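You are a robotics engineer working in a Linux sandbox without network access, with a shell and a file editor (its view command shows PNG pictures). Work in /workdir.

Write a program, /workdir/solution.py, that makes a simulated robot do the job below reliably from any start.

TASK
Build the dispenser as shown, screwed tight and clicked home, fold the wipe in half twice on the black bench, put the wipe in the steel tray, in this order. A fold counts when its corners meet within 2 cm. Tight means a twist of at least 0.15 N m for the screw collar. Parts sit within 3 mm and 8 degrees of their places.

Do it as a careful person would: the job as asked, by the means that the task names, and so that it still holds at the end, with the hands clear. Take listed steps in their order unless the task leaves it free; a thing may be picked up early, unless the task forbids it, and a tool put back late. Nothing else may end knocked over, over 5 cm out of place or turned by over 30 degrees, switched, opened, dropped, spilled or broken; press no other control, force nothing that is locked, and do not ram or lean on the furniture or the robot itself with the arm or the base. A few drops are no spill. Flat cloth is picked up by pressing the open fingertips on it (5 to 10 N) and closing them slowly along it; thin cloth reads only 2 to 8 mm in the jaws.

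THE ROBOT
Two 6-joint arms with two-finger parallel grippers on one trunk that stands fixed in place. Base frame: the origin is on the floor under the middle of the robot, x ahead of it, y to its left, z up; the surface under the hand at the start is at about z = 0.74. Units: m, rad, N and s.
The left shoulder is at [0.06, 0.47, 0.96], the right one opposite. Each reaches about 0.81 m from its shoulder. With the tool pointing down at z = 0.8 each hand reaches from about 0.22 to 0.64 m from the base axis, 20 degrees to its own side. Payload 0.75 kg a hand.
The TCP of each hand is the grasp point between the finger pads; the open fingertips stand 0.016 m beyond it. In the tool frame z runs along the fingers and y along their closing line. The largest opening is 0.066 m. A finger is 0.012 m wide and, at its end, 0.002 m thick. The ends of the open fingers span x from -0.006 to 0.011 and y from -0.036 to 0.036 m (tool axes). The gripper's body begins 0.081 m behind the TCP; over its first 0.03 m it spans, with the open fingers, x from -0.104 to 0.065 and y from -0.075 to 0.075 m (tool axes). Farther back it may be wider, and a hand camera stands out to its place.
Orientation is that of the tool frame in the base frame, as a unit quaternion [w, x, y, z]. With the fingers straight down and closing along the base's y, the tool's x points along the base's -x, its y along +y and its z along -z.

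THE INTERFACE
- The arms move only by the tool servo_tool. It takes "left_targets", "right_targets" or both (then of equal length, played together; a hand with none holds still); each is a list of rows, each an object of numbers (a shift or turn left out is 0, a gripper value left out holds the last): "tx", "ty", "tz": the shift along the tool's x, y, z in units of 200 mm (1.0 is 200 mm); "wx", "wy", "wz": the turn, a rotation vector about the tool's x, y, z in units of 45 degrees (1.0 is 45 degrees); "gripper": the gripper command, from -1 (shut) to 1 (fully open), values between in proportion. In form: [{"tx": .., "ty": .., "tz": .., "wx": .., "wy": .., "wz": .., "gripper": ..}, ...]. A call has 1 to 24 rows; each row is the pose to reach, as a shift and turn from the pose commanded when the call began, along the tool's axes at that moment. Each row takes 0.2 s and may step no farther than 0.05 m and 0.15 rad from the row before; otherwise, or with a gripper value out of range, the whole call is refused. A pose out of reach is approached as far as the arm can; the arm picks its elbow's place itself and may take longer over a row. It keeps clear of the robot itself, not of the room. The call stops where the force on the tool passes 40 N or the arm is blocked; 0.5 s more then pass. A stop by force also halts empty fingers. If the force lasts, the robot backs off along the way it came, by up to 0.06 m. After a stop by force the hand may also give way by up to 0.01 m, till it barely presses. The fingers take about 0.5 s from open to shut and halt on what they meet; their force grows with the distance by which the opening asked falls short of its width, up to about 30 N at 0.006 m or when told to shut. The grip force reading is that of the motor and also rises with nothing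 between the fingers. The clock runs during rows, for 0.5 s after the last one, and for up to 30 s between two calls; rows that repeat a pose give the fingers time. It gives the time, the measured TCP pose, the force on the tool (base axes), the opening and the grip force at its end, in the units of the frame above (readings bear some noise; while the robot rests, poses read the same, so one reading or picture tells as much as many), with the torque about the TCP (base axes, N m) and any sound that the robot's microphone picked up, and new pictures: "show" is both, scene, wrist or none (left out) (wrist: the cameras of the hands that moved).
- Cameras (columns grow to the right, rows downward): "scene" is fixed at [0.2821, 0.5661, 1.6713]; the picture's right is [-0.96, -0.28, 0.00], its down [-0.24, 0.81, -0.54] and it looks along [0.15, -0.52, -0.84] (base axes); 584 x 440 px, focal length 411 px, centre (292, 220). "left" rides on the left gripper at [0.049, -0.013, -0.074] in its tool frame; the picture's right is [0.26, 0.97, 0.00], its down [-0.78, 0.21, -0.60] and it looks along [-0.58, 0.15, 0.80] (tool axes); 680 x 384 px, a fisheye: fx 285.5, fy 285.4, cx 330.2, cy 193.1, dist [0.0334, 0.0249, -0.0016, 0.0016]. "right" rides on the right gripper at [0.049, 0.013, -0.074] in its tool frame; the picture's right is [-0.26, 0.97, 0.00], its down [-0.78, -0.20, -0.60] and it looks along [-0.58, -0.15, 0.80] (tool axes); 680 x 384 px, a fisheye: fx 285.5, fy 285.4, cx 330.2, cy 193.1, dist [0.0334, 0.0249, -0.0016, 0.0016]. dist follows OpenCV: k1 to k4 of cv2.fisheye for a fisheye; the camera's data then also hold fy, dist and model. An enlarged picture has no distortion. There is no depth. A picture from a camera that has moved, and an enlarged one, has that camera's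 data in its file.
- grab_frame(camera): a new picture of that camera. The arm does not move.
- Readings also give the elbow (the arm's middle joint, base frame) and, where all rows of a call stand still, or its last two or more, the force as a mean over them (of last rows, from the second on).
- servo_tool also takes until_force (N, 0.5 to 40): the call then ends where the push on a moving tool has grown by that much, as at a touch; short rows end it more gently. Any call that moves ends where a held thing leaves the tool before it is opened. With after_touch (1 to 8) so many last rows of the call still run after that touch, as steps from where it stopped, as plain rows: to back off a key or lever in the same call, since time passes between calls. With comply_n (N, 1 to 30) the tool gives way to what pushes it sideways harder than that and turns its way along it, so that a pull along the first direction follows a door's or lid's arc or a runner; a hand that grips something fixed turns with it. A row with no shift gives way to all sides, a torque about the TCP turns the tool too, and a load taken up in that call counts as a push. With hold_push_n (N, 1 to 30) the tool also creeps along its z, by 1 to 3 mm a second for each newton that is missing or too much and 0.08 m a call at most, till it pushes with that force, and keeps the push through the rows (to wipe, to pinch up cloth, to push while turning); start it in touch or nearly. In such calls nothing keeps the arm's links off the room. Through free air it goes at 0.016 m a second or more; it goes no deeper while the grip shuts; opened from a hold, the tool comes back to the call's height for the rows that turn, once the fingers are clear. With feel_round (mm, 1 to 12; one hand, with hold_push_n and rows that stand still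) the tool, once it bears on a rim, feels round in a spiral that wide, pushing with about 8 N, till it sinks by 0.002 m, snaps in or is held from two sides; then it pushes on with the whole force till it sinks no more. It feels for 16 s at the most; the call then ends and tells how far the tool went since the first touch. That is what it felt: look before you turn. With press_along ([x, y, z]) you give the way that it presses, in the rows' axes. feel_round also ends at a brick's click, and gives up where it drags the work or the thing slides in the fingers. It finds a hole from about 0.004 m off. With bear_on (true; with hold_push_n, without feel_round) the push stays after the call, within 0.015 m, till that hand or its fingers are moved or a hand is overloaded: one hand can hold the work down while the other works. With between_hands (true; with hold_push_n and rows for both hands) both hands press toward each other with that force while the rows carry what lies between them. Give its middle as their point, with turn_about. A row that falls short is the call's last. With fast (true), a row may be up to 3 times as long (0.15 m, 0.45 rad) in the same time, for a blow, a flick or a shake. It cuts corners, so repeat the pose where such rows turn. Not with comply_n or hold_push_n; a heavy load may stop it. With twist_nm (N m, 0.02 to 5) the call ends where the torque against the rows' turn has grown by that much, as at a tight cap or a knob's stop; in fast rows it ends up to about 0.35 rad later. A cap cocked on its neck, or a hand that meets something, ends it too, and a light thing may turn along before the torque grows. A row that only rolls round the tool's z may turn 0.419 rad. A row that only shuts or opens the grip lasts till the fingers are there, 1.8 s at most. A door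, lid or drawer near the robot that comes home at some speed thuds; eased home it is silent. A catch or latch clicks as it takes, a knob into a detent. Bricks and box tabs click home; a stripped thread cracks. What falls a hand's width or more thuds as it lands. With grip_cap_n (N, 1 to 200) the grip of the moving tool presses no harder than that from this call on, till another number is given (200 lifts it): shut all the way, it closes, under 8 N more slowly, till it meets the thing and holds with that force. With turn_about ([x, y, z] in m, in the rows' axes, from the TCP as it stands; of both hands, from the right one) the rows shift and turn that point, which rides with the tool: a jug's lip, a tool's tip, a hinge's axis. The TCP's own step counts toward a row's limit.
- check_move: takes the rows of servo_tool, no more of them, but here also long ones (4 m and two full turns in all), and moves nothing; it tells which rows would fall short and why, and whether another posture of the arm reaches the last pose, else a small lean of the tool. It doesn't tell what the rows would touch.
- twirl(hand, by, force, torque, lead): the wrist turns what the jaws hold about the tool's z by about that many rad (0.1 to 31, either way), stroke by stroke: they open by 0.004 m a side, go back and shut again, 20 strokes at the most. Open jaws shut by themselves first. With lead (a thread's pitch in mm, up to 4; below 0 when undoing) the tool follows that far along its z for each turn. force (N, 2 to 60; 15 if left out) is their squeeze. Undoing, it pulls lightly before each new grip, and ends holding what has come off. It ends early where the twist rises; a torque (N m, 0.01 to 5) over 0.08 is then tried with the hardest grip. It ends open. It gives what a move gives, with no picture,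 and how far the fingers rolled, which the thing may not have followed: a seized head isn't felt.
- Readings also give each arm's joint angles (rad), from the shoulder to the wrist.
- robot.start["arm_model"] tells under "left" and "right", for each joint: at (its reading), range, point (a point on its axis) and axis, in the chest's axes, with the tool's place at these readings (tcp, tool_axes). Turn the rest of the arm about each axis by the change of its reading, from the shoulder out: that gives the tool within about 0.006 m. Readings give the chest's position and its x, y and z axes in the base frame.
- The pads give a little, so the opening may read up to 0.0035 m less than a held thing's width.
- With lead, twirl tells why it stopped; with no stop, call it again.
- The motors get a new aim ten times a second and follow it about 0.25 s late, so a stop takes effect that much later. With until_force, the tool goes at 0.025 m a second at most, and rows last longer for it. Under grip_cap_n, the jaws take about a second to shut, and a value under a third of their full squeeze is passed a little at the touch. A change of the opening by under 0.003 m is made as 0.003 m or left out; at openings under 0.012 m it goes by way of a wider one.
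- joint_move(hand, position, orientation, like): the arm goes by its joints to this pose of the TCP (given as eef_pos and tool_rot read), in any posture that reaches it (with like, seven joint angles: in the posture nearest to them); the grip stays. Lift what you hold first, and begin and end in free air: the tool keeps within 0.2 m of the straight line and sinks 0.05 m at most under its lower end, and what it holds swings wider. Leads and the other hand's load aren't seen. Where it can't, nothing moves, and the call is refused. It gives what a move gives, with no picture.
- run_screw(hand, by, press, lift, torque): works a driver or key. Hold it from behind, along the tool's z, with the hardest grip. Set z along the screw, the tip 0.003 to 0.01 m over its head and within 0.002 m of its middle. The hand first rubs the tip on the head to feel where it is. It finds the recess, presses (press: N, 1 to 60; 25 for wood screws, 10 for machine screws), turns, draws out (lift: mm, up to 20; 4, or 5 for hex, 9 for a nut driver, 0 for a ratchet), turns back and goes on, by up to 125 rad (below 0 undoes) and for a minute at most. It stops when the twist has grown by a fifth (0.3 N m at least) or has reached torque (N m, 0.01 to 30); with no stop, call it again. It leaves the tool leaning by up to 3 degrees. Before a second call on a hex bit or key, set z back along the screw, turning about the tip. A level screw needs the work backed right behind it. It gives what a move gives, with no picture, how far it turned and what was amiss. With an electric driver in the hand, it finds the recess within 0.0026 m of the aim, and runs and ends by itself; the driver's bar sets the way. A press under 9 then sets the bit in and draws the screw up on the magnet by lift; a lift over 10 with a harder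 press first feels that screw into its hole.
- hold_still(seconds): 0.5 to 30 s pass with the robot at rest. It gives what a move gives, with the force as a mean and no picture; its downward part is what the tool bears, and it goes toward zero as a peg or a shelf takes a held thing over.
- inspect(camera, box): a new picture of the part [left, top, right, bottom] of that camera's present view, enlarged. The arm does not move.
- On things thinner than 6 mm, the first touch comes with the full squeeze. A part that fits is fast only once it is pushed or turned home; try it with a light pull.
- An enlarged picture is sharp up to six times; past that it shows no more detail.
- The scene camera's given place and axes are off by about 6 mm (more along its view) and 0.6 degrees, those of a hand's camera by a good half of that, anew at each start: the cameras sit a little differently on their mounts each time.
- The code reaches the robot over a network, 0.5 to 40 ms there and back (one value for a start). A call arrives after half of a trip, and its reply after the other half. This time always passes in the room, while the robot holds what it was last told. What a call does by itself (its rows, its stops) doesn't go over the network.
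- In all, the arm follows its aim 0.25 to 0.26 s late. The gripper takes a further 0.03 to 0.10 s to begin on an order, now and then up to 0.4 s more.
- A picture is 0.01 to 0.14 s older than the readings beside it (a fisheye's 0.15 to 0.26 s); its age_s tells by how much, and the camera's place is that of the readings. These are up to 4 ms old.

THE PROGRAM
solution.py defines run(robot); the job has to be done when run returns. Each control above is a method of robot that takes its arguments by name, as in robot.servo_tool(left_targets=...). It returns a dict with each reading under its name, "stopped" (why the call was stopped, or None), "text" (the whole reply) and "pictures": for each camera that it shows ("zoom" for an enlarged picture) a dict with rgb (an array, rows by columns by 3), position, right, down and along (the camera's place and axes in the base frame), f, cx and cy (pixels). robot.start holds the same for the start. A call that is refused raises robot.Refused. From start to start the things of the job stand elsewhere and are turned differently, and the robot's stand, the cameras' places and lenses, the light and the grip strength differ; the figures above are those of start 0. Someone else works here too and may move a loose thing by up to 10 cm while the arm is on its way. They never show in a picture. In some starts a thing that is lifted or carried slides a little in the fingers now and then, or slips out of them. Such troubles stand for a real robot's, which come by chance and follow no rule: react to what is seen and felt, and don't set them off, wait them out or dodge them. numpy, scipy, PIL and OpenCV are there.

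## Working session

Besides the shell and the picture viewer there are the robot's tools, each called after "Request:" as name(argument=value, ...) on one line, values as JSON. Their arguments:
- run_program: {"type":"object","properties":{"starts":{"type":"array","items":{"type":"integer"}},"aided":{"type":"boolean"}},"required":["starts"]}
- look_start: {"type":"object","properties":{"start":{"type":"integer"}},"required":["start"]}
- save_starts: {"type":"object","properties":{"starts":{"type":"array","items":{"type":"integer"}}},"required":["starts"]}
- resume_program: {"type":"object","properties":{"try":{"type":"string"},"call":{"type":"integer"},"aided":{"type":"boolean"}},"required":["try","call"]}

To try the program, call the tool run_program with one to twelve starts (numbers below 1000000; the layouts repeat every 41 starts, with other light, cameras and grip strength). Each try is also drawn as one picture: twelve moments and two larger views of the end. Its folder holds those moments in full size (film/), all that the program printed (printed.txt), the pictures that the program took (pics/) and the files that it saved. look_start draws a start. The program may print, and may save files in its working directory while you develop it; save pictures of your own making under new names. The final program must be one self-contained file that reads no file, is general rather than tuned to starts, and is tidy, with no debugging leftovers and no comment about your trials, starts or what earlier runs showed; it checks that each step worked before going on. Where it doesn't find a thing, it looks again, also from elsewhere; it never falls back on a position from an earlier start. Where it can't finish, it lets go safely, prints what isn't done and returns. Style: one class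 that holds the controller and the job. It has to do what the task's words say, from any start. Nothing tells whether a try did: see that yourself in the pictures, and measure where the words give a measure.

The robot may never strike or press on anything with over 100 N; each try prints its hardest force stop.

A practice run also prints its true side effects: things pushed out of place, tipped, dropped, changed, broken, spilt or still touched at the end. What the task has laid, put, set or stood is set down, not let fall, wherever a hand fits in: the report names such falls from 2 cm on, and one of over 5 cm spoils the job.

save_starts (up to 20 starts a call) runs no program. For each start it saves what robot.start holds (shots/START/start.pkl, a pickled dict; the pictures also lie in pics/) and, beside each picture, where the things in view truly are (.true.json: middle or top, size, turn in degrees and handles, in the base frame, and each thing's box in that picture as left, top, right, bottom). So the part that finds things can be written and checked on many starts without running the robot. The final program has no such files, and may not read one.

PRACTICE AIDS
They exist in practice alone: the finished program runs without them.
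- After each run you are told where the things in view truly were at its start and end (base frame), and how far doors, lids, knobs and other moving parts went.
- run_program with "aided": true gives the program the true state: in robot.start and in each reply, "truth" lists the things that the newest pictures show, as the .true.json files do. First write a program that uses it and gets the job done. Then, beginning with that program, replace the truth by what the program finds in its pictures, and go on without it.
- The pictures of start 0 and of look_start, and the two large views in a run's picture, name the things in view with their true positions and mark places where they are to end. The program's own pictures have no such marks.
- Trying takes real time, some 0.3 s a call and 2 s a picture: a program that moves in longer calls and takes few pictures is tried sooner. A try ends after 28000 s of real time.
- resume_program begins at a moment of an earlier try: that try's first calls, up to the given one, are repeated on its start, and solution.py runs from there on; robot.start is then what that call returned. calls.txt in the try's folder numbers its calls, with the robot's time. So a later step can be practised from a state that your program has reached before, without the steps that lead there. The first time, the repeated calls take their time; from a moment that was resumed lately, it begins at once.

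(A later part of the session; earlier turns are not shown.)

```bash
cd /workdir; cat src/70_wipe.py; cat dev/cloth3.py; cat dev/cloth_util.py
```

```text
    # ------------------------------------------------------------------ seeing the wipe

    def cloth(self, views, centre, reach, cell):
        """Points of the largest patch of the wipe's colour within reach of a centre, and points seen to be bare."""
        counts = np.full(2, 4 * int(reach / cell / 2))
        origin = centre[:2] - (counts - 1) * cell / 2
        votes = 0
        for view in views:
            image, weight = self.chart(view, origin, cell, counts, BENCH + 0.003)
            tint = self.tint(cv2.GaussianBlur(image, (0, 0), 0.8), FORMS['wipe'].hue)
            pale = (tint > 0.1) & (tint < 0.5) & (image[..., 1] > 0.55 * np.percentile(image[..., 1], 97))
            votes += weight * np.where(pale | ((image / view.arm.balance)[..., 1:].min(2) > 243), 1, -1)
        points = np.dstack([origin + np.moveaxis(np.indices(counts), 0, 2) * cell, np.full(counts, BENCH)])
        patches, count = ndimage.label(ndimage.binary_opening(votes > 0))
        return points[patches == np.bincount(patches.ravel(), minlength=2)[1:].argmax() + 1], points[votes < 0]

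    def find_wipe(self):
        """Look down on the wipe; gives its corners, anticlockwise."""
        arm, centre = self.right, self.wipe.mean(0)
        way = azimuth(centre - arm.shoulder)
        spot = arm.shoulder + heading(way) * np.clip(norm((centre - arm.shoulder)[:2]) - 0.12, 0.3, 0.45)
        views = self.tour(arm, [(*spot[:2], 0.97, way + yaw, lean, way) for yaw, lean in ((0.6, 0), (0, -0.35), (-0.6, 0))])
        points, _ = self.cloth(views, centre, 0.32, 0.002)
        self.show_cloth('wipe', views, centre, 0.32, 0.002, points)  # dev
        angle = np.radians(cv2.minAreaRect(points[:, :2].astype(np.float32))[2])
        self.wipe = np.array([points[(points @ heading(angle + (i + 0.5) * np.pi / 2)).argmax()] for i in range(4)])
        return self.wipe

    def find_corner(self, arm, corner, outward):
        """Where a corner of the wipe lies as seen from the hand that is over it, or None if it isn't there."""
        view = self.look(arm)
        points, bare = self.cloth([view], corner, 0.06, 0.001)
        self.show_cloth('corner', [view], corner, 0.06, 0.001, points)  # dev
        if len(points) < 300:
            return None
        sides = [heading(azimuth(outward) + way * np.pi / 4) for way in (-1, 1)]
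        near = points[points @ outward > (points @ outward).max() - 0.018] - corner
        return corner + sum(side * np.percentile(near @ side, 99) for side in sides)

    # ------------------------------------------------------------------ planning for the wipe

    @staticmethod
    def tiptoe(point, yaw, lean):
        """The tool pose at which both fingertips stand on a level, with their middle at a point."""
        rotation = downward(yaw, lean, yaw)
        return pose(point - rotation @ TIP + Z * 0.005 * abs(np.sin(lean)), rotation)

    @staticmethod
    def stretch(arm, points, yaws):
        """A quick cost of the fingertips standing at these points and yaws, for each of the leans."""
        back = np.stack(np.broadcast_arrays(-np.cos(yaws)[..., None] * np.sin(LEANS),
                                            -np.sin(yaws)[..., None] * np.sin(LEANS), np.cos(LEANS)), axis=-1)
        reach = norm(points[..., None, :] + back * (arm.lengths[2] + FINGERTIP) - arm.shoulder) / arm.lengths[:2].sum()
        return 2 * LEANS ** 2 + 2 * (np.maximum(reach - 0.92, 0) / 0.055) ** 3

    def stances(self, arm, point, yaws, cloud, opening, rise=0.0):
        """The ways in which the fingertips can stand at a point with about one of these yaws, cheapest first."""
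        found = []
        for yaw, skew in ((yaw + skew, skew) for yaw in yaws for skew in (-0.22, 0, 0.22)):
            if abs(yaw - azimuth(point - arm.shoulder)) < 2.9:
                for lean in LEANS[self.stretch(arm, point, yaw) < 6]:
                    T = self.tiptoe(point, yaw, lean)
                    found.append(Record(arm=arm, point=point, yaw=yaw, lean=lean, pose=T,
                                        cost=12 * skew ** 2 + 2 * lean ** 2 + self.effort(arm, T, opening, cloud, rise)))
        return sorted((stance for stance in found if stance.cost < np.inf), key=lambda stance: stance.cost)

    def pinches(self, arm, corner, outward, cloud):
        way = azimuth(corner - arm.shoulder)
        yaws = way + wrap(azimuth(outward) - way + np.array([0, np.pi]))
        return self.stances(arm, corner - outward * BITE, yaws, cloud, OPENING, 0.04)

    def elbow_room(self, one, other, opening):
        """Least room between the two hands at these stances."""
        return min(self.clearance(a.arm, a.pose, opening, self.hand_points(b.pose, opening)) for a, b in ((one, other), (other, one)))

    def pair(self, lefts, rights, opening):
        """The cheapest two stances that keep clear of each other."""
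        best = Record(cost=np.inf)
        for left, right in sorted(((a, b) for a in lefts for b in rights), key=lambda two: two[0].cost + two[1].cost):
            if left.cost + right.cost + 0.25 >= best.cost:
                break
            room = self.elbow_room(left, right, opening)
            if room > 0.002 and left.cost + right.cost + 0.01 / room < best.cost:
                best = Record(cost=left.cost + right.cost + 0.01 / room, stances=[left, right])
        return best

    @staticmethod
    def outwards(corners):
        return unit(unit(corners - np.roll(corners, 1, axis=0)) + unit(corners - np.roll(corners, -1, axis=0)))

    def holds(self, corners, cloud):
        """The ways in which the hands can take the wipe by the two corners of a short side, cheapest first."""
        sides = norm(np.roll(corners, -1, axis=0) - corners)
        lefts, rights = [[self.pinches(arm, *each, cloud) for each in zip(corners, self.outwards(corners))] for arm in self.arms]
        found = []
        for i in np.flatnonzero(sides < 1.4 * sides.min()):
            for a, b in ((i, (i + 1) % 4), ((i + 1) % 4, i)):
                found.append(Record(**vars(self.pair(lefts[a], rights[b], OPENING)), indices=[a, b], width=sides[i],
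                                    way=azimuth(np.cross(Z, corners[(i + 1) % 4] - corners[i]))))
        return sorted((hold for hold in found if hold.cost < np.inf), key=lambda hold: hold.cost)

    @staticmethod
    def edge_frame(hold):
        """The pose of the held side: between the fingertips, with x toward the rest of the wipe."""
        return pose(np.mean([stance.point for stance in hold.stances], axis=0), turn(Z * hold.way))

    def stop_at(self, hold, frame, cloud):
        """The best stances for holding the wipe's side at this pose."""
        change = frame @ inverse(self.edge_frame(hold))
        return self.pair(*[self.stances(each.arm, apply(change, each.point), [each.yaw + azimuth(change[:, 0])], cloud, 0.03)
                           for each in hold.stances], 0.03)

    def plan_fold(self, hold, cloud, again):
        """Where to lay the held wipe down, and the stops of the hands on the way; again if it is to be folded again."""
        start = self.edge_frame(hold)
        outline = np.array([[0, 0.5, 0], [0, -0.5, 0], [0.5, -0.5, 0], [0.5, 0.5, 0]]) * [SIDE, hold.width, 0]
        spots = np.c_[np.mgrid[0.2:0.7:0.02, -0.3:0.3:0.02].reshape(2, -1).T, np.zeros(750)] + Z * BENCH
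        near, options = cKDTree(cloud[:, :2]), []
        front = self.places['nest'].pose[0, 3] - NEST_SETBACK
        for change in np.radians(np.arange(-90, 91, 15)):
            R = turn(Z * (hold.way + change))
            rims = spots[:, None] + resample(outline, 0.02)[0] @ R.T
            room = np.minimum(near.query(rims[..., :2], distance_upper_bound=0.1)[0].min(1), rims[..., 0].min(1) - front - 0.015)
            free = spots[room > 0.02]
            cost = 0.03 / room[room > 0.02] + 0.3 * change ** 2
            for stance in hold.stances:
                points = free[:, None] + (FOLD_PATH + apply(inverse(start), stance.point)) @ R.T
                cost += self.stretch(stance.arm, points, stance.yaw + change).min(-1).max(-1)
            if again:
                outwards = self.outwards(outline) @ R.T
                points, yaws = free[:, None] + outline @ R.T - outwards * BITE + Z * 0.04, azimuth(outwards.T)
                left, right = [self.stretch(arm, points, yaws).min(-1) for arm in self.arms]
                cost += 1.5 * (left + right[:, ::-1]).min(-1)
            options += [(cost[i], pose(free[i], R)) for i in np.argsort(cost)[:2]]
        best = Record(cost=np.inf)
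        for guess, place in sorted(options, key=lambda option: option[0])[:10]:
            stops = [self.stop_at(hold, place @ pose(point), cloud) for point in FOLD_PATH]
            cost = 0.5 * guess + max(stop.cost for stop in stops)
            if again and cost < best.cost:
                cost += min([np.inf] + [hold.cost for hold in self.holds(apply(place, outline), cloud)])
            if cost < best.cost:
                best = Record(cost=cost, place=place, stops=[stop.stances for stop in stops], corners=apply(place, outline))
        return best

    # ------------------------------------------------------------------ handling the wipe

    def touch_down(self, arm, goal, force=4):
        """Set the open fingertips on the bench and bear on them."""
        self.move(arm, shifted(goal, Z * 0.012), speed=0.01, relax=True)
        self.settle(arm, shifted(goal, Z * 0.012), TIP, 0.0015)
        self.move(arm, shifted(goal, -Z * 0.001), speed=0.005, free=False, steady=True)
        for _ in range(4):
            before = self.tool(arm)
            self.press(arm, TIP, force)
            self.note('touch', arm.name, offset(goal, before, TIP)[:3], offset(goal, self.tool(arm), TIP)[:3], 'roll', self.tool(arm)[2, 1], arm.force)  # dev
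            if offset(before, self.tool(arm), TIP)[2] > -0.0012:
                break

    def gather(self, arms):
        """Shut the jaws slowly along the bench."""
        for _ in range(4):
            widths = np.r_[np.arange(0, max(arm.width for arm in arms) - 0.004, 0.005)[::-1], 0, 0]
            if not self.play([(arm, [arm.command] * len(widths), np.minimum(widths, arm.width)) for arm in arms],
                             grip_cap_n=200)['stopped']:
                break
            for arm in arms:
                self.press(arm, TIP, 4)

    def carry(self, stops, speed=0.02):
        """Move the hands together through the stops, each a list of stances."""
        paths = [[] for _ in stops[0]]
        for before, after in zip(stops, stops[1:]):
            steps = max(max(norm(b.point - a.point) / speed, abs(b.yaw - a.yaw) / 0.08, abs(b.lean - a.lean) / 0.07)
                        for a, b in zip(before, after))
            for path, a, b in zip(paths, before, after):
                path += [self.joints(a.arm, self.tiptoe(a.point + s * (b.point - a.point), a.yaw + s * (b.yaw - a.yaw),
                                                        a.lean + s * (b.lean - a.lean))) for s in self.eased(steps)]
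        return self.drive([(stance.arm, np.array(path), None) for stance, path in zip(stops[0], paths)], free=False)

    def show_cloth(self, *words): pass  # dev
def run(robot):
    j=Cloth(robot)
    try:main(j,robot)
    except Exception:j.note(traceback.format_exc());print(traceback.format_exc()[-200:])
def moved(s,d=0,**k):return Record(**{**vars(s),'point':s.point+d,**k})
def main(j,robot):
    L,R=j.arms
    w=[t for t in robot.start['truth'] if t['name']=='wipe'][0];j.wc=np.array(w['centre']);own=j.own=np.array(w['own_corners'])
    j.survey();j.save('survey')
    shot=j.shot
    j.wipe=np.array([j.places[f'corner {i}'].pose[:3,3] for i in range(4)]);j.wipe[:,2]=BENCH
    gauge=(j.wipe.mean(0)-own.mean(0))*[1,1,0];j.note('GAUGE',gauge)
    mm=lambda p:((np.array(p)-gauge)*1000-[0,0,740]).round().astype(int).tolist()
    tips=lambda:mm([apply(j.tool(a),TIP) for a in j.arms])
    def grab(stances,corners,outs):
        for s,c,o in zip(stances,corners,outs):
            j.note('stance',s.arm.name,mm(s.point),'yaw %.0f lean %.1f'%(np.degrees(s.yaw),s.lean))
            j.travel(s.arm,shifted(s.pose,Z*0.035),OPENING);seen=j.find_corner(s.arm,c,o);j.note('corner',mm(c),seen is not None and mm(seen))
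            j.touch_down(s.arm,shifted(s.pose,0 if seen is None or norm(seen-c)>0.04 else seen-c))
        arms=[s.arm for s in stances];j.note('TIPS',tips())
        j.gather(arms);j.note('WIDTH',L.width,R.width,'TIPS',tips())
        now=[moved(s,point=apply(j.tool(s.arm),TIP)) for s in stances];mid=np.mean([s.point for s in now],axis=0)
        up=[moved(s,Z*0.04+unit(mid-s.point)*0.002) for s in now];j.carry([now,up],0.012);j.note('WIDTH',L.width,R.width,'TIPS',tips())
        for a in arms:j.anchor(a);j.hand(a,'held')
        return up
    for again in(True,False):
        corners=j.find_wipe();j.note('CORNERS',mm(corners));j.park(R);cloud=j.obstacles()
        hold=j.holds(corners,cloud)[0];plan=j.plan_fold(hold,cloud,again);j.note('PLAN',hold.cost,plan.cost,mm(plan.corners))
        up=grab(hold.stances,corners[hold.indices],j.outwards(corners)[hold.indices])
        less=(norm(hold.stances[0].point-hold.stances[1].point)-norm(up[0].point-up[1].point))/2;j.note('less',less)
        stops=[[moved(a,unit(b.point-a.point)*less) for a,b in(st,st[::-1])] for st in plan.stops]
        half=[moved(a,(b.point-a.point)*[0.35,0.35,0.7]+heading(hold.way)*0.03,yaw=a.yaw+0.35*(b.yaw-a.yaw),lean=(a.lean+b.lean)/2) for a,b in zip(up,stops[0])]
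        j.carry([up,half,stops[0]],0.025);j.call('hold_still',seconds=1.0);j.note('WIDTH',L.width,R.width,'TIPS',tips());shot('top',plan.place[:3,3]+Z*0.15,0.22)
        j.carry(stops[:3],0.016);j.note('TIPS',tips());shot('drag',plan.corners.mean(0)+Z*0.05,0.2)
        j.carry(stops[2:4],0.016);j.note('TIPS',tips());shot('crease',plan.corners.mean(0)+Z*0.05,0.2)
        j.carry(stops[3:5],0.016);views=[j.look(a) for a in j.arms];c=plan.place[:3,3];r=0.22 if again else 0.15
        pts,_=j.cloth(views,c,r,0.001);j.show_cloth('hover',views,c,r,0.001,pts);j.note('TIPS',tips());own=shot('hover',plan.corners.mean(0),0.2)+gauge
        low=own[np.argsort(own[:,2])[:2]];P=plan.corners[:2];d=[]
        for s in stops[-1]:
            p=P[norm(P-s.point).argmin()]
            d.append((low[norm(low-p).argmin()]-p if again else low.mean(0)-P[norm(P-low.mean(0)).argmin()])*[1,1,0])
        j.note('SERVO',[x@plan.place[:3,:2] for x in d]);stops[-1]=[moved(s,x*min(1,0.06/norm(x))) for s,x in zip(stops[-1],d)]
        j.carry(stops[4:],0.012);j.note('TIPS',tips());shot('down',plan.corners.mean(0),0.2)
        for a in j.arms:j.jaws(a,0.045)
        j.carry([stops[-1],[moved(s,Z*0.06) for s in stops[-1]]])
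        for a in j.arms:j.hand(a,'laid')
        for a in j.arms:j.travel(a,pose((0.3,a.shoulder[1]*1.35,0.98),downward(0)))
        shot('FOLD',plan.corners.mean(0),0.18 if again else 0.12);j.wipe=plan.corners;j.save('fold%d'%(2-again))
    corners=j.find_wipe();j.note('CORNERS',mm(corners));i=norm(corners-j.own.mean(0)).argmin();o=j.outwards(corners)[i]
    s=j.pinches(R,corners[i],o,cloud)[0];up=grab([s],[corners[i]],[o])
    T=j.places['tray'].pose;change=wrap(azimuth(T[:,0])+np.pi/4-azimuth(o),np.pi/2);d=heading(azimuth(o)+change)
    stops=[[j.stances(R,T[:3,3]+d*a+Z*h,[s.yaw+change],cloud,0.03)[0]] for a,h in((-0.105,0.22),(-0.04,0.135),(0.08,0.014))]
    j.carry([up,[moved(up[0],Z*0.19-o*0.06)],stops[0]],0.02);j.call('hold_still',seconds=1.0);j.note('WIDTH',R.width,'TIPS',tips());shot('top',T[:3,3]+Z*0.1,0.17)
    j.carry(stops,0.016);shot('path',T[:3,3],0.14);j.jaws(R,0.045);j.rise(R,0.06);j.hand(R,'laid');j.travel(R,pose((0.3,-0.62,0.98),downward(0)));shot('END',T[:3,3],0.13)
class Cloth(Dev):
    def shot(self,tag,c=None,size=0.2):
        c=self.wc if c is None else c
        w=self.snap(tag,np.array(c),size).get('wipe')
        if w:self.wc=np.array(w['centre']);self.own=np.array(w['own_corners']);self.note('WIPE',tag,(self.own*1000-[0,0,740]).round().astype(int).tolist(),w['top_z'],w['lies_open'],{k:v for k,v in w.items() if k not in('name','centre','corners','top_z','own_corners','lies_open','box')},'#%d'%(self.n-1))
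        return self.own
    def hand(self,arm,tag):
        self.calls+=1;u=self.project(self.imagine(arm,self.tool(arm)),apply(self.tool(arm),TIP))
        r=self.robot.inspect(camera=arm.name,box=[float(x) for x in(u[0]-150,max(0,u[1]-125),u[0]+150,min(384,u[1]+100))])
        cv2.imwrite('t%02d_%s.jpg'%(self.n,tag),r['pictures']['zoom']['rgb'][...,::-1]);self.n+=1
        for w in r.get('truth',[]):
            if w['name']=='wipe':self.wc=np.array(w['centre']);self.own=np.array(w['own_corners']);self.note('WIPE',tag,(self.own*1000-[0,0,740]).round().astype(int).tolist(),w['top_z'],w['lies_open'],'#%d'%(self.n-1))
    def stance(self,arm,p,closing,limit=0.6):
        """least lean with this closing azimuth"""
        az=azimuth(p-arm.shoulder);yaw=az+wrap(closing-np.pi/2-az,np.pi)
        for lean in np.arange(0,0.81,0.05):
            R=downward(yaw,lean,yaw)
            if self.strain(arm,self.tiptoe(p+Z*0.03,R))<limit:break
        return yaw,lean
    def show_cloth(self,tag,views,centre,reach,cell,points):
        counts=np.full(2,4*int(reach/cell/2));origin=centre[:2]-(counts-1)*cell/2
        m=np.zeros(counts,np.uint8);m[tuple(np.round((points[:,:2]-origin)/cell).astype(int).T)]=1
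        ims=[]
        for v in views:
            im,w=self.chart(v,origin,cell,counts,BENCH+0.003);im=(im*np.where(w>0,1,0.4)[...,None]).clip(0,255).astype(np.uint8)[...,::-1].copy()
            cv2.drawContours(im,cv2.findContours(m,cv2.RETR_LIST,cv2.CHAIN_APPROX_NONE)[0],-1,(0,0,255),1);ims.append(im[::-1,::-1])
        cv2.imwrite('t%02d_%s.jpg'%(self.n,tag),np.hstack(ims))
        pickle.dump(dict(views=[{**vars(v),'arm':v.arm.name,'smooth':None,'rgb':cv2.imencode('.jpg',(v.rgb/v.arm.balance).round().clip(0,255).astype(np.uint8),[1,96])[1]} for v in views],centre=centre,reach=reach,cell=cell),open('t%02d.pkl'%self.n,'wb'));self.n+=1
```

```bash
cd /workdir; cat src/00_head.py src/05_shapes.py src/06_parts.py src/10_class.py src/20_arm.py
```

```text
"""Build the alcohol dispenser, fold the wipe twice and lay it in the steel tray.

Poses are 4 x 4 matrices in the base frame; units are m, rad and N.
"""
from types import SimpleNamespace as Record

import cv2
import numpy as np
from scipy import ndimage
from scipy.spatial import ConvexHull, cKDTree
from scipy.spatial.transform import Rotation

X, Y, Z = np.eye(3)
BENCH = 0.74                # height of the bench top
FINGERTIP = 0.016           # how far the fingertips stand beyond the TCP
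OPENING = 0.066             # largest opening of the jaws
PARTS_AREA = (0.50, 0.27), (0.31, 0.37)     # middle and half sizes of where things are looked for
WIPE_AREA = (0.48, -0.08), (0.20, 0.28)
TRAY_AREA = (0.48, -0.38), (0.20, 0.24)
LEAFLET_AREA = (0.82, 0.15), (0.16, 0.30)
STATIONS = {    # where the hands look from: x, y, z, yaw, lean and the azimuth of the lean
    'left': [(0.36, 0.24, 0.98, 0.0, 0.2, 3.1), (0.42, 0.12, 0.97, 0.9, 0.3, -1.6), (0.52, 0.32, 0.96, 1.3, 0.35, -0.3),
             (0.55, 0.46, 0.97, 0.1, 0.2, 3.1), (0.34, 0.50, 0.97, -0.4, 0.35, 2.8), (0.33, 0.35, 0.96, -1.6, 0.25, 1.6),
             (0.56, 0.33, 0.95, -2.1, 0.35, 0.3), (0.47, 0.13, 0.98, -0.6, 0.1, -0.6), (0.44, 0.38, 0.98, 0.0, 0.1, 3.1)],
    'right': [(0.42, -0.35, 0.98, -0.9, 0.2, 2.2), (0.42, -0.42, 0.98, 0.6, 0.25, -2.2),
              (0.52, -0.22, 0.97, 1.7, 0.3, -0.5), (0.36, -0.12, 1.0, 1.2, 0.25, -2.4),
              (0.40, -0.06, 1.0, 0.0, 0.15, 2.5), (0.50, -0.05, 0.96, -1.2, 0.35, 1.2)]}
ROW_KEYS = ('tx', 'ty', 'tz', 'wx', 'wy', 'wz')


def unit(v):
    v = np.asarray(v, float)
    return v / np.maximum(np.linalg.norm(v, axis=-1, keepdims=True), 1e-12)


def norm(v):
    return np.linalg.norm(v, axis=-1)


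def wrap(angle, period=2 * np.pi):
    return (angle + period / 2) % period - period / 2


def heading(angle):
    return np.array([np.cos(angle), np.sin(angle), 0.0])


def azimuth(v):
    return np.arctan2(v[1], v[0])


def turn(vector):
    """Rotation matrix of a rotation vector."""
    return cv2.Rodrigues(np.asarray(vector, float))[0]


def turn_vector(matrix):
    return Rotation.from_matrix(matrix).as_rotvec()


def angle_between(A, B):
    return np.arccos(np.clip((np.sum(A[:3, :3] * B[:3, :3]) - 1) / 2, -1, 1))


def pose(position=(0, 0, 0), rotation=np.eye(3)):
    T = np.eye(4)
    T[:3, :3], T[:3, 3] = rotation, position
    return T


def inverse(T):
    return pose(-T[:3, :3].T @ T[:3, 3], T[:3, :3].T)


def apply(T, points):
    return np.asarray(points) @ T[:3, :3].T + T[:3, 3]


def shifted(T, shift):
    return pose(T[:3, 3] + shift, T[:3, :3])


def turned(T, vector, centre=None):
    """The pose turned by a rotation vector (base axes) about a point, by default its own origin."""
    centre = T[:3, 3] if centre is None else centre
    R = turn(vector)
    return pose(centre + R @ (T[:3, 3] - centre), R @ T[:3, :3])


def offset(A, B, point=(0, 0, 0)):
    """How far a point that rides with a pose shifts, and how far the pose turns, from A to B."""
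    return np.r_[apply(B, point) - apply(A, point), turn_vector(B[:3, :3] @ A[:3, :3].T)]


def swing(a, b):
    """Shortest rotation vector that takes direction a to direction b."""
    axis = np.cross(a, b)
    return unit(axis) * np.arctan2(norm(axis), np.dot(a, b))


def downward(yaw, lean=0.0, toward=0.0):
    """Tool axes with the fingers down, turned by yaw, the fingers then leant toward an azimuth."""
    return turn(np.cross(heading(toward), Z) * lean) @ turn(Z * yaw) @ np.diag([-1.0, 1.0, -1.0])


def ring(z, radius, half=(0, 0), centre=(0, 0), count=48):
    """A circle at height z, or a rectangle with corners of that radius; given in mm."""
    angles = (np.arange(count) + 0.5) * 2 * np.pi / count
    spokes = np.c_[np.cos(angles), np.sin(angles)]
    return np.c_[spokes * radius + np.sign(spokes) * half + centre, np.full(count, z)] / 1000


def lathe(*profile, half=(0, 0)):
    """Vertices of a convex body from (z, radius) pairs in mm."""
    return np.vstack([ring(z, radius, half) for z, radius in profile])


def block(xs, ys, zs):
    return np.array([[x, y, z] for x in xs for y in ys for z in zs]) / 1000


def faces(vertices):
    return np.unique(ConvexHull(vertices).equations.round(6), axis=0)


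def surface_points(vertices, spacing):
    """Points spread over a convex body."""
    points = []
    for a, b, c in vertices[ConvexHull(vertices).simplices]:
        count = int(max(norm(b - a), norm(c - a)) / spacing) + 1
        points += [a + ((b - a) * i + (c - a) * k) / count for i in range(count + 1) for k in range(count + 1 - i)]
    return np.array(points)[np.unique(np.round(np.array(points) / spacing), axis=0, return_index=True)[1]]


def shape(bodies, lines=(), sunk=(), mouth=None, middle=0.0, hue=None, marks=(), blur=1.2, sides=0,
          rest=np.eye(4)):
    """Convex bodies, the edges drawn on them, and edges seen only through a round mouth (z, radius).

    marks are loops inside which it is brighter or more coloured (1) or darker (-1), true to within blur.
    rest is its pose on a level surface; it then looks the same from so many sides (0: from all).
    """
    corners, middle = np.vstack([*bodies, *lines]), Z * middle / 1000
    size = norm(corners - middle).max()
    skin = np.vstack([surface_points(body, max(0.004, size / 14)) for body in bodies] or lines)
    return Record(bodies=bodies, faces=[faces(body) for body in bodies], lines=list(lines), sunk=list(sunk),
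                  mouth=mouth, middle=middle, hue=hue, marks=marks, blur=blur / 1000, sides=sides, rest=rest,
                  corners=corners, size=size, skin=skin)


def depth_in(form, T, point):
    """How deep a point lies inside a shape at this pose; below zero it is outside."""
    local = np.r_[apply(inverse(T), point), 1]
    return max((-(planes @ local).max() for planes in form.faces), default=-1.0)


def pierces(planes, points, eye, skin=0.00015, behind=0.0):
    """Which lines of sight, from the eye to the points and so far behind them, pass through a convex body."""
    way = eye - points
    height = points @ planes[:, :3].T + planes[:, 3] + skin
    slope = way @ planes[:, :3].T
    cut = -height / np.where(np.abs(slope) < 1e-12, 1e-12, slope)
    enter = np.maximum(np.where(slope <= -1e-12, cut, -np.inf).max(1), -behind / norm(way))
    leave = np.minimum(np.where(slope > -1e-12, cut, np.inf).min(1), 1.0)
    return enter < leave


def resample(loop, spacing):
    """Evenly spaced points and tangents along a closed polygon."""
    steps = np.roll(loop, -1, axis=0) - loop
    ends = np.cumsum(norm(steps))
    count = max(8, int(ends[-1] / spacing))
    along = (np.arange(count) + 0.5) * ends[-1] / count
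    i = np.searchsorted(ends, along)
    tangents = unit(steps[i])
    return loop[i] + steps[i] - tangents * (ends[i] - along)[:, None], tangents
def square(z, half):
    return ring(z, 0, (half, half), count=4)


def labels(half_width, distance, heights):
    """Outlines of the bands of a label on each of four walls."""
    return [np.array([[distance, -half_width, low], [distance, half_width, low], [distance, half_width, high],
                      [distance, -half_width, high]]) / 1000 @ turn(Z * wall * np.pi / 2).T
            for wall in range(4) for low, high in zip(heights, heights[1:])]


FORMS = {
    'bottle': shape([np.vstack([lathe((0, 1.9), (2, 3.85), (67.3, 3.85), (69.3, 2.35), half=(22.2, 22.2)),
                                ring(72, 15.1)]), lathe((72, 15.1), (85, 15.2), (85.9, 14.7))],
                    [ring(85.9, 9)] + labels(20.1, 26.15, (27.6, 53.3, 59.8)), middle=43, hue=(34, 14), sides=4,
                    marks=[(square(62, 27), 1)], blur=4),
    'pump': shape([lathe((-72.4, 2.8), (-30.2, 2.8)), lathe((-30.2, 2.8), (-24.1, 7.6), (0, 7.6)),
                   lathe((0, 14.5), (2.1, 14.5)), lathe((2.1, 6.2), (33.2, 6.2), (33.7, 5.7)),
                   lathe((33.7, 3.2), (40, 3.2), (40.5, 2.7))], middle=-16, sides=1,
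                  rest=pose(Z * 0.0143, turn(Y * np.radians(80.9))),
                  marks=[(ring(7, 0, (21, 2.8), (-50, 0), 4), 1), (ring(13, 0, (13, 7.6), (-14, 0), 4), 1),
                         (ring(13, 0, (2, 14), (1, 0), 4), 1), (ring(18, 0, (16, 4), (20, 0), 4), 1)]),
    'stem': shape([lathe((33.7, 3.2), (39.3, 3.2), (40.5, 2))], [ring(40.5, 2), ring(39.3, 3.2), ring(33.7, 5.45)],
                  middle=36),
    'collar': shape([lathe((0, 20.9), (10.8, 20.9), (13.1, 20.6), (13.8, 20.3))], [ring(13.7, 20.4), ring(13.8, 7.35)],
                    middle=7, hue=(0, 16), marks=[(ring(10, 21), 1)], blur=3),
    'sleeve': shape([lathe((0, 10.5), (0.6, 11.15), (24.5, 11.15), (25.1, 10.55))],
                    [ring(25.1, 10.55), ring(25.1, 7.4), ring(24.5, 6.8)], [ring(0.6, 6.8)], mouth=(0.0245, 0.0065),
                    middle=12.5, hue=(152, 25), marks=[(ring(16, 12), 1)], blur=3),
    'dish': shape([lathe((0, 7), (8.5, 22.8), (20, 23.55))],
                  [ring(20, 23.55), ring(20, 22.2)], [ring(13.5, 17)], mouth=(0.02, 0.0217), middle=14,
                  marks=[(ring(20, 23.5), 1)]),
    'cover': shape([lathe((0, 27.2), (12.2, 27.2), (13.95, 26.45), (14.7, 24.7))], middle=7.5, hue=(214, 20),
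                   marks=[(ring(10, 27.5), 1)], blur=3),
    'nest': shape([block((-32, 32), (-46.2, 46.2), (0, 1.6)), block((-32.1, 32.1), (-32.1, 32.1), (1.6, 21.5))],
                  [square(21.5, 32.1), square(21.5, 28)], middle=15, sides=2,
                  marks=[(square(21.5, 32), 1), (ring(1.6, 0, (32, 46), count=4), 1)]),
    'stand': shape([lathe((0, 28), (4.8, 28)), lathe((4.8, 14), (78.9, 14))],
                   [ring(4.8, 28), ring(78.9, 14), ring(78.9, 9.1)], middle=40,
                   marks=[(ring(4.8, 28), 1), (ring(78.9, 14), 1), (ring(78.9, 9.1), -1)]),
    'tray': shape([lathe((0, 6), (22, 10), half=(100, 100))], [ring(22, 10, (100, 100))], middle=11, sides=4,
                  marks=[(ring(22, 10, (100, 100)), 1)], blur=4),
    'leaflet': shape([np.vstack([block((-96, 96), (-210, 210), (0,)), block((-2, 2), (-210, 210), (265,))])],
                     middle=100, sides=2, marks=[(ring(0, 0, (96, 210), count=4), 1)], blur=5),
    'wipe': shape([block((-152, 152), (-152, 152), (0, 1))], hue=(195, 30), sides=4, marks=[(square(1, 152), 1)],
                  blur=12),
    'corner': shape([], [np.array([[0, 0, 1], [22, 0, 1], [0, 0, 1], [0, 22, 1]]) / 1000], middle=1, sides=1,
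                    marks=[(np.array([[0, 0, 1], [30, 0, 1], [0, 30, 1]]) / 1000, 1.6)], blur=1.5),
}

# The hand in its tool frame; the finger is the one on the side of +y, with the jaws shut.
FINGER = [np.vstack([block((-1, 9), (0, 2), (16,)), block((-27, 20), (6, 25), (-50,))]),
          block((-28, 28), (6, 27), (-78, -47))]
PALM = [block((-22, 22), (-78, 78), (-108, -75)), block((15, 66), (-26, 26), (-97, -68)),
        block((-117, -20), (-27, 27), (-142, -94)), block((-42, 42), (-42, 42), (-250, -85))]
PAD = np.array([0.0035, 0, 0.012])       # middle of the gripping ends of the fingers
HUB = np.array([0, 0, 0.012])            # the point between them that stays put when the wrist rolls
TIP = np.array([0.004, 0, FINGERTIP])    # middle of the fingertips
FINGER_FACES, PALM_FACES = [faces(body) for body in FINGER], [faces(body) for body in PALM]
FINGER_SKIN, PALM_SKIN = [np.vstack([surface_points(body, 0.014) for body in bodies]) for bodies in (FINGER, PALM)]
ROBOT_STAND = surface_points(block((120, 185), (-620, 620), (740, 835)), 0.02)

# Where a part may be gripped: height on its axis and width there. It is fitted with the first of these grips.
GRIPS = {'bottle': [(0.078, 0.029)], 'pump': [(0.019, 0.012), (-0.014, 0.0145), (-0.040, 0.005)],
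         'collar': [(0.007, 0.040)], 'sleeve': [(0.014, 0.021)], 'dish': [(0.014, 0.046)], 'cover': [(0.007, 0.053)]}

# The dispenser from the bottom up. A part is aimed at onto, to within play, and ends seat above that one's origin. So
# far above the seat it clears the work (clear) and may catch on an edge (rim). A push fit is pressed at its floor.
STEPS = {
    'bottle': Record(onto='nest', play=0.003, seat=0.004, clear=0.0175, rim=0.0175, floor=None),
    'pump': Record(onto='bottle', play=0.006, seat=0.086, clear=0.0725, rim=0.0725, floor=None),
    'collar': Record(onto='stem', play=0.0018, seat=-0.003, clear=0.0435, rim=0.025, floor=None),
    'sleeve': Record(onto='stem', play=0.0016, seat=0.005, clear=0.0355, rim=0.0287, floor=None),
    'dish': Record(onto='stem', play=0.0015, seat=0.0337, clear=0.0068, rim=0.0068, floor=0.0135),
    'cover': Record(onto='dish', play=0.002, seat=0.0137, clear=0.0063, rim=0.0063, floor=0.0147),
}
AWKWARD = 5.0                   # a part whose grasp costs more than this is first moved to a better spot
LEAD = 0.003 / (2 * np.pi)      # how far the collar sinks for each radian
COLLAR_HOME = -0.009            # its height over the pump's origin when it is right down
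NEST_SETBACK = 0.207            # how far behind the bench's front edge the nest is bolted down
LEANS = np.arange(-7, 8) * 0.1  # the leans of the fingers that are considered for the wipe
SIDE = 0.303                    # of the open wipe
FOLD_PATH = np.array([[-0.035, 0, 0.285], [0.025, 0, 0.222], [0.085, 0, 0.195], [0.15, 0, 0.115], [0.005, 0, 0.06], [0.016, 0, 0.008]])
BITE = 0.022                    # how far from its point a corner of the wipe is pinched



# What may be wrong with an arm's readings, as standard deviations: joint zeros, place of the shoulder,
# place and turn of the camera on the hand.
ARM_ERRORS = np.array([0.012, 0.008, 0.008, 0.05, 0.04, 0.055] + [0.007] * 3 + [0.004] * 3 + [0.006] * 3)
STIFFNESS = np.array([43, 265, 227, 10, 37, 10.4])     # of the joints, N m per rad


class Unfinished(Exception):
    """A step of the job can't be done."""


class Mishap(Exception):
    """Something has gone wrong that another attempt may put right."""


class DispenserJob:
    """The controller and the job."""

    def __init__(self, robot):
        self.robot = robot
        self.left, self.right = self.arms = [self.describe_arm(name) for name in ('left', 'right')]
        self.places = {}        # where each thing that isn't in a hand stands
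        self.sightings = []     # what the cameras have seen of these places
        self.missing = {}       # where things that have gone astray were last
        self.built = []         # the parts that are in their places
        self.ground = None      # outline of the part of the bench where they stood
        self.sounds = ''        # what the microphone has picked up during the present step

    @staticmethod
    def given_pose(picture):
        axes = np.array([picture['right'], picture['down'], picture['along']]).T
        return pose(picture['position'], Rotation.from_matrix(axes).as_matrix())

    # ------------------------------------------------------------------ kinematics

    def describe_arm(self, name):
        """Geometry, friction estimate and calibration of one arm."""
        start = self.robot.start
        model = start['arm_model'][name]
        used = [0, 1, 3, 4, 5, 6]
        at = np.array(model['at'])[used]
        axes = np.array(model['axis'])[used]
        _, shoulder, elbow, _, wrist, _ = np.array(model['point'])[used]
        upper, fore, hand = elbow - shoulder, wrist - elbow, np.array(model['tcp']) - wrist
        arm = Record(
            name=name, shoulder=shoulder + start['chest position'], lengths=norm([upper, fore, hand]),
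            crook=np.arctan2(upper[:2] @ unit((wrist - shoulder)[:2]), upper[2]) - at[1],
            signs=np.sign([axes[0, 2], 1, 1, axes[3] @ fore, 1, axes[5] @ hand]),
            limits=np.array(model['range'])[used],
            sag=np.array([0, -0.009, -0.004, 0, 0, 0]),                     # middle of each joint's dead band
            play=np.array([0.0065, 0.012, 0.009, 0.003, 0.0025, 0.0055]),   # half of its width
            unsure=False,                                                   # the robot has changed its own aim
            errors=np.zeros(len(ARM_ERRORS)), held=None, rested=True,
            balance=self.white_balance(start['pictures'][name]['rgb']))
        self.note_readings(arm, start)
        arm.command = arm.q + arm.sag
        arm.mount = inverse(self.forward(arm, arm.q)) @ self.given_pose(start['pictures'][name])
        arm.lens = self.make_view(arm, start['pictures'][name])
        return arm

    @staticmethod
    def forward(arm, q):
        """Tool pose at these joint angles."""
        upper, fore, hand = arm.lengths
        a, b = q[1] + arm.crook, q[1] + q[2]
        waist = turn(Z * q[0])
        R = waist @ turn(Y * b) @ turn(Z * q[3]) @ turn(Y * q[4]) @ turn(Z * q[5])
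        wrist = waist @ [upper * np.sin(a) + fore * np.sin(b), 0, upper * np.cos(a) + fore * np.cos(b)]
        return pose(arm.shoulder + wrist + hand * R[:, 2], R)

    @staticmethod
    def backward(arm, T):
        """Joint angles (elbow up, wrist bent down) for a tool pose; the arm is stretched if it is too far."""
        upper, fore, hand = arm.lengths
        wrist = T[:3, 3] - hand * T[:3, 2] - arm.shoulder
        reach = min(norm(wrist), upper + fore - 1e-6)
        zenith = np.arctan2(norm(wrist[:2]), wrist[2])
        a = zenith - np.arccos((upper ** 2 + reach ** 2 - fore ** 2) / (2 * upper * reach))
        b = zenith + np.arccos((fore ** 2 + reach ** 2 - upper ** 2) / (2 * fore * reach))
        W = (turn(Z * azimuth(wrist)) @ turn(Y * b)).T @ T[:3, :3]
        return np.array([azimuth(wrist), a - arm.crook, b - a + arm.crook, np.arctan2(W[1, 2], W[0, 2]),
                         np.arccos(np.clip(W[2, 2], -1, 1)), np.arctan2(W[2, 1], -W[2, 0])])

    def tool(self, arm, q=None, errors=None):
        """Where the tool truly is at these (or the present) joint readings."""
        q = arm.q if q is None else q
        errors = arm.errors if errors is None else errors
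        return shifted(self.forward(arm, q + errors[:6]), errors[6:9])

    def joints(self, arm, T):
        """The joint readings at which the tool truly has this pose."""
        return self.backward(arm, shifted(T, -arm.errors[6:9])) - arm.errors[:6]

    def strain(self, arm, T):
        """How awkward a pose is for the arm: 0 is easy, 1 or more is not to be used."""
        q = self.joints(arm, T)
        bend = q[2] - arm.crook
        room = np.minimum(q - arm.limits[:, 0], arm.limits[:, 1] - q)
        room[2] = 1.0
        return max(0.0, (0.85 - bend) / 0.4, (bend - 2.2) / 0.35, (0.7 - q[4]) / 0.52, (0.4 - room.min()) / 0.33)

    # ------------------------------------------------------------------ motion

    def note_readings(self, arm, reply):
        w, x, y, z = reply[arm.name + '_tool_rot']
        arm.q = self.backward(arm, pose(reply[arm.name + '_eef_pos'], Rotation.from_quat([x, y, z, w]).as_matrix()))
        arm.posture = list(reply[arm.name + '_joint angles'])
        arm.width = reply[arm.name + '_grip_width']
        arm.force = np.array(reply.get(arm.name + '_mean force', reply[arm.name + '_contact_force']))
        arm.torque = np.array(reply[arm.name + '_ft_torque'])

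    def call(self, control, **arguments):
        """Use one of the robot's controls and note what it reads afterwards."""
        reply = getattr(self.robot, control)(**arguments)
        self.sounds += str(reply.get('heard') or '')
        for arm in self.arms:
            self.note_readings(arm, reply)
        return reply

    def drive(self, moves, free=True, relax=False, steady=False, **options):
        """Play joint paths of equal length, given as (arm, joint rows, openings or None).

        Each joint is aimed past its target by its dead band; with steady, the way of the whole path counts for
        that. In free air what is left over teaches the band. With relax the aim ends in the middle of the band,
        where the joint doesn't creep.
        """
        plans, pushes = [], []
        for arm, path, openings in moves:
            way = np.vstack([arm.q, path])
            index, span = np.arange(1, len(way)), len(way) if steady else 2
            ahead = way[np.minimum(index + span, len(path))] - way[np.maximum(index - span - 1, 0)]
            push = np.clip(ahead / 0.0015, -1, 1) ** 3
            aims = way[1:] + arm.sag + arm.play * push
            plans.append((arm, np.vstack([aims, aims[-1], way[-1] + arm.sag]) if relax else aims, openings))
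            pushes.append(push[-1])
        reply = self.play(plans, **options)
        for (arm, path, _), push in zip(moves, pushes):
            if free and not arm.unsure:
                miss = np.clip(path[-1] - arm.q, -0.015, 0.015) * (np.abs(push) > 0.9)
                arm.sag += miss * [0.4, 0.4, 0.4, 0.3, 0.2, 0.3]
                arm.play = np.clip(arm.play + 0.08 * miss * push, 0.001, 0.02)
        return reply

    def play(self, plans, **options):
        """Send the motors these aims, given as (arm, joint rows, openings or None), leading in to the first."""
        jumps = [offset(self.forward(arm, arm.command), self.forward(arm, aims[0])) for arm, aims, _ in plans]
        lead = np.linspace(0, 1, int(max(max(norm(j[:3]) / 0.04, norm(j[3:]) / 0.13) for j in jumps)) + 2)[1:-1, None]
        plans = [(arm, np.vstack([arm.command + lead * (aims[0] - arm.command), aims]), openings)
                 for arm, aims, openings in plans]
        for first in range(0, len(plans[0][1]), 24):
            targets = {}
            for arm, aims, openings in plans:
                origin = inverse(self.forward(arm, arm.command))
                rows = targets[arm.name + '_targets'] = []
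                for i, aim in enumerate(aims[first:first + 24], first):
                    step = origin @ self.forward(arm, aim)
                    values = np.r_[step[:3, 3] / 0.2, turn_vector(step[:3, :3]) / (np.pi / 4)]
                    rows.append(dict(zip(ROW_KEYS, values.tolist())))
                    if openings is not None:
                        rows[-1]['gripper'] = self.grip_value(np.take(openings, i, mode='clip'))
            reply = self.call('servo_tool', **targets, **options)
            for arm, aims, _ in plans:
                arm.command, arm.rested = aims[first:first + 24][-1].copy(), False
                if reply['stopped'] or 'hold_push_n' in options or 'out of reach' in reply['text']:
                    arm.command, arm.unsure = arm.q + arm.sag, True
            if reply['stopped']:
                break
        for arm, _, _ in plans:
            self.check_grip(arm, reply)
        return reply

    @staticmethod
    def grip_value(opening):
        return float(np.clip(2 * opening / OPENING - 1, -1, 1))

    def anchor(self, arm):
        """In free air, give the motors an aim that is known again."""
        if arm.unsure:
            aim = arm.q + arm.sag
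            T = self.forward(arm, aim)
            x, y, z, w = Rotation.from_matrix(T[:3, :3]).as_quat().tolist()
            self.call('joint_move', hand=arm.name, position=T[:3, 3].tolist(), orientation=[w, x, y, z], like=arm.posture)
            self.note('anchor', aim - arm.sag - arm.q)  # dev
            arm.command, arm.unsure, arm.rested = aim, False, False

    def line(self, arm, goal, start=None, speed=0.034, rows=None):
        """Joint rows along the straight line to a pose, easing off at the end; speed is the longest step."""
        start = self.tool(arm) if start is None else start
        first, last = self.joints(arm, start), self.joints(arm, goal)

        def between(s):
            return pose(start[:3, 3] + s * (goal - start)[:3, 3], self.tool(arm, first + s * (last - first))[:3, :3])

        shares = np.linspace(0, 1, 13)
        poses = [between(s) for s in shares]
        effort = np.cumsum([0] + [max(norm((b - a)[:3, 3]) / speed, angle_between(a, b) / 0.105, 1e-6)
                                  for a, b in zip(poses, poses[1:])])
        steps = self.eased(rows or effort[-1]) * effort[-1]
        return np.array([self.joints(arm, between(s)) for s in np.interp(steps, effort, shares)])

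    @staticmethod
    def eased(length):
        """Fractions of a way that is so many full steps long, with short first and last steps."""
        steps = np.r_[0.6, np.ones(max(0, int(np.ceil(length - 1.4)))), 0.6, 0.2]
        return np.cumsum(steps) / steps.sum()

    def move(self, arm, goal, opening=None, speed=0.034, **options):
        return self.drive([(arm, self.line(arm, goal, speed=speed), opening)], **options)

    def nudge(self, arm, point, shift):
        """Shift a point of the tool a little by three joints alone; friction keeps the others just where they are."""
        here, joints = self.tool(arm), np.eye(6)[[1, 3, 4]]
        effect = np.array([offset(here, self.tool(arm, arm.q + 1e-3 * joint), point)[:3] for joint in joints]) * 1e3
        change = np.linalg.solve(effect @ effect.T + 4e-4 * np.eye(3), effect @ shift) @ joints
        shares = np.linspace(0, 1, int(norm(shift) / 0.003) + 2)[1:]
        return self.drive([(arm, arm.q + np.outer(shares, change), None)], free=False, relax=True, steady=True)

    @staticmethod
    def slant(arm, point):
        """The way that a point goes, for each unit of depth, when the shoulder alone lowers it."""
        lever = point - arm.shoulder
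        return heading(azimuth(lever)) * lever[2] / norm(lever[:2]) - Z

    def settle(self, arm, goal, point, tolerance):
        """Bring a point of the tool, which is near its place, right there."""
        slant = self.slant(arm, apply(goal, point))
        for _ in range(7):
            miss = offset(self.tool(arm), goal, point)[:3]
            aside = miss + slant * miss[2]
            self.note('settle', aside[:2], miss[2] * 1000)  # dev
            if norm(aside) < tolerance and abs(miss[2]) < 0.0018:
                break
            if norm(aside) < 0.0035:
                self.nudge(arm, point, miss if abs(miss[2]) > 0.0012 else aside)
            else:
                self.move(arm, goal, speed=0.015, relax=True)

    def jaws(self, arm, opening, **options):
        """Open or shut the jaws where the hand stands."""
        rows = [{'gripper': self.grip_value(opening)}] * 2
        return self.call('servo_tool', **{arm.name + '_targets': rows}, **options)

    def loading(self, arm, point, force=0.0, twist=0.0):
        """How far to aim each joint ahead for a point of the tool to bear straight down and to twist clockwise."""
        here = self.tool(arm)
        effect = np.array([offset(here, self.tool(arm, arm.q - nudge), point) for nudge in 1e-4 * np.eye(6)]) * 1e4
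        return (force * effect[:, 2] + twist * effect[:, 5]) / STIFFNESS

    def press(self, arm, point, force, twist=0.0):
        """Load what the tool touches or holds."""
        shares = np.r_[np.linspace(0, 1, int(force / 3) + 2)[1:], 1]
        path = arm.q + np.outer(shares, self.loading(arm, point, force, twist))
        return self.drive([(arm, path, None)], free=False, steady=True)

    def ease(self, arm):
        """Let the arm stand without pushing."""
        return self.drive([(arm, [arm.q], None)], free=False)
```

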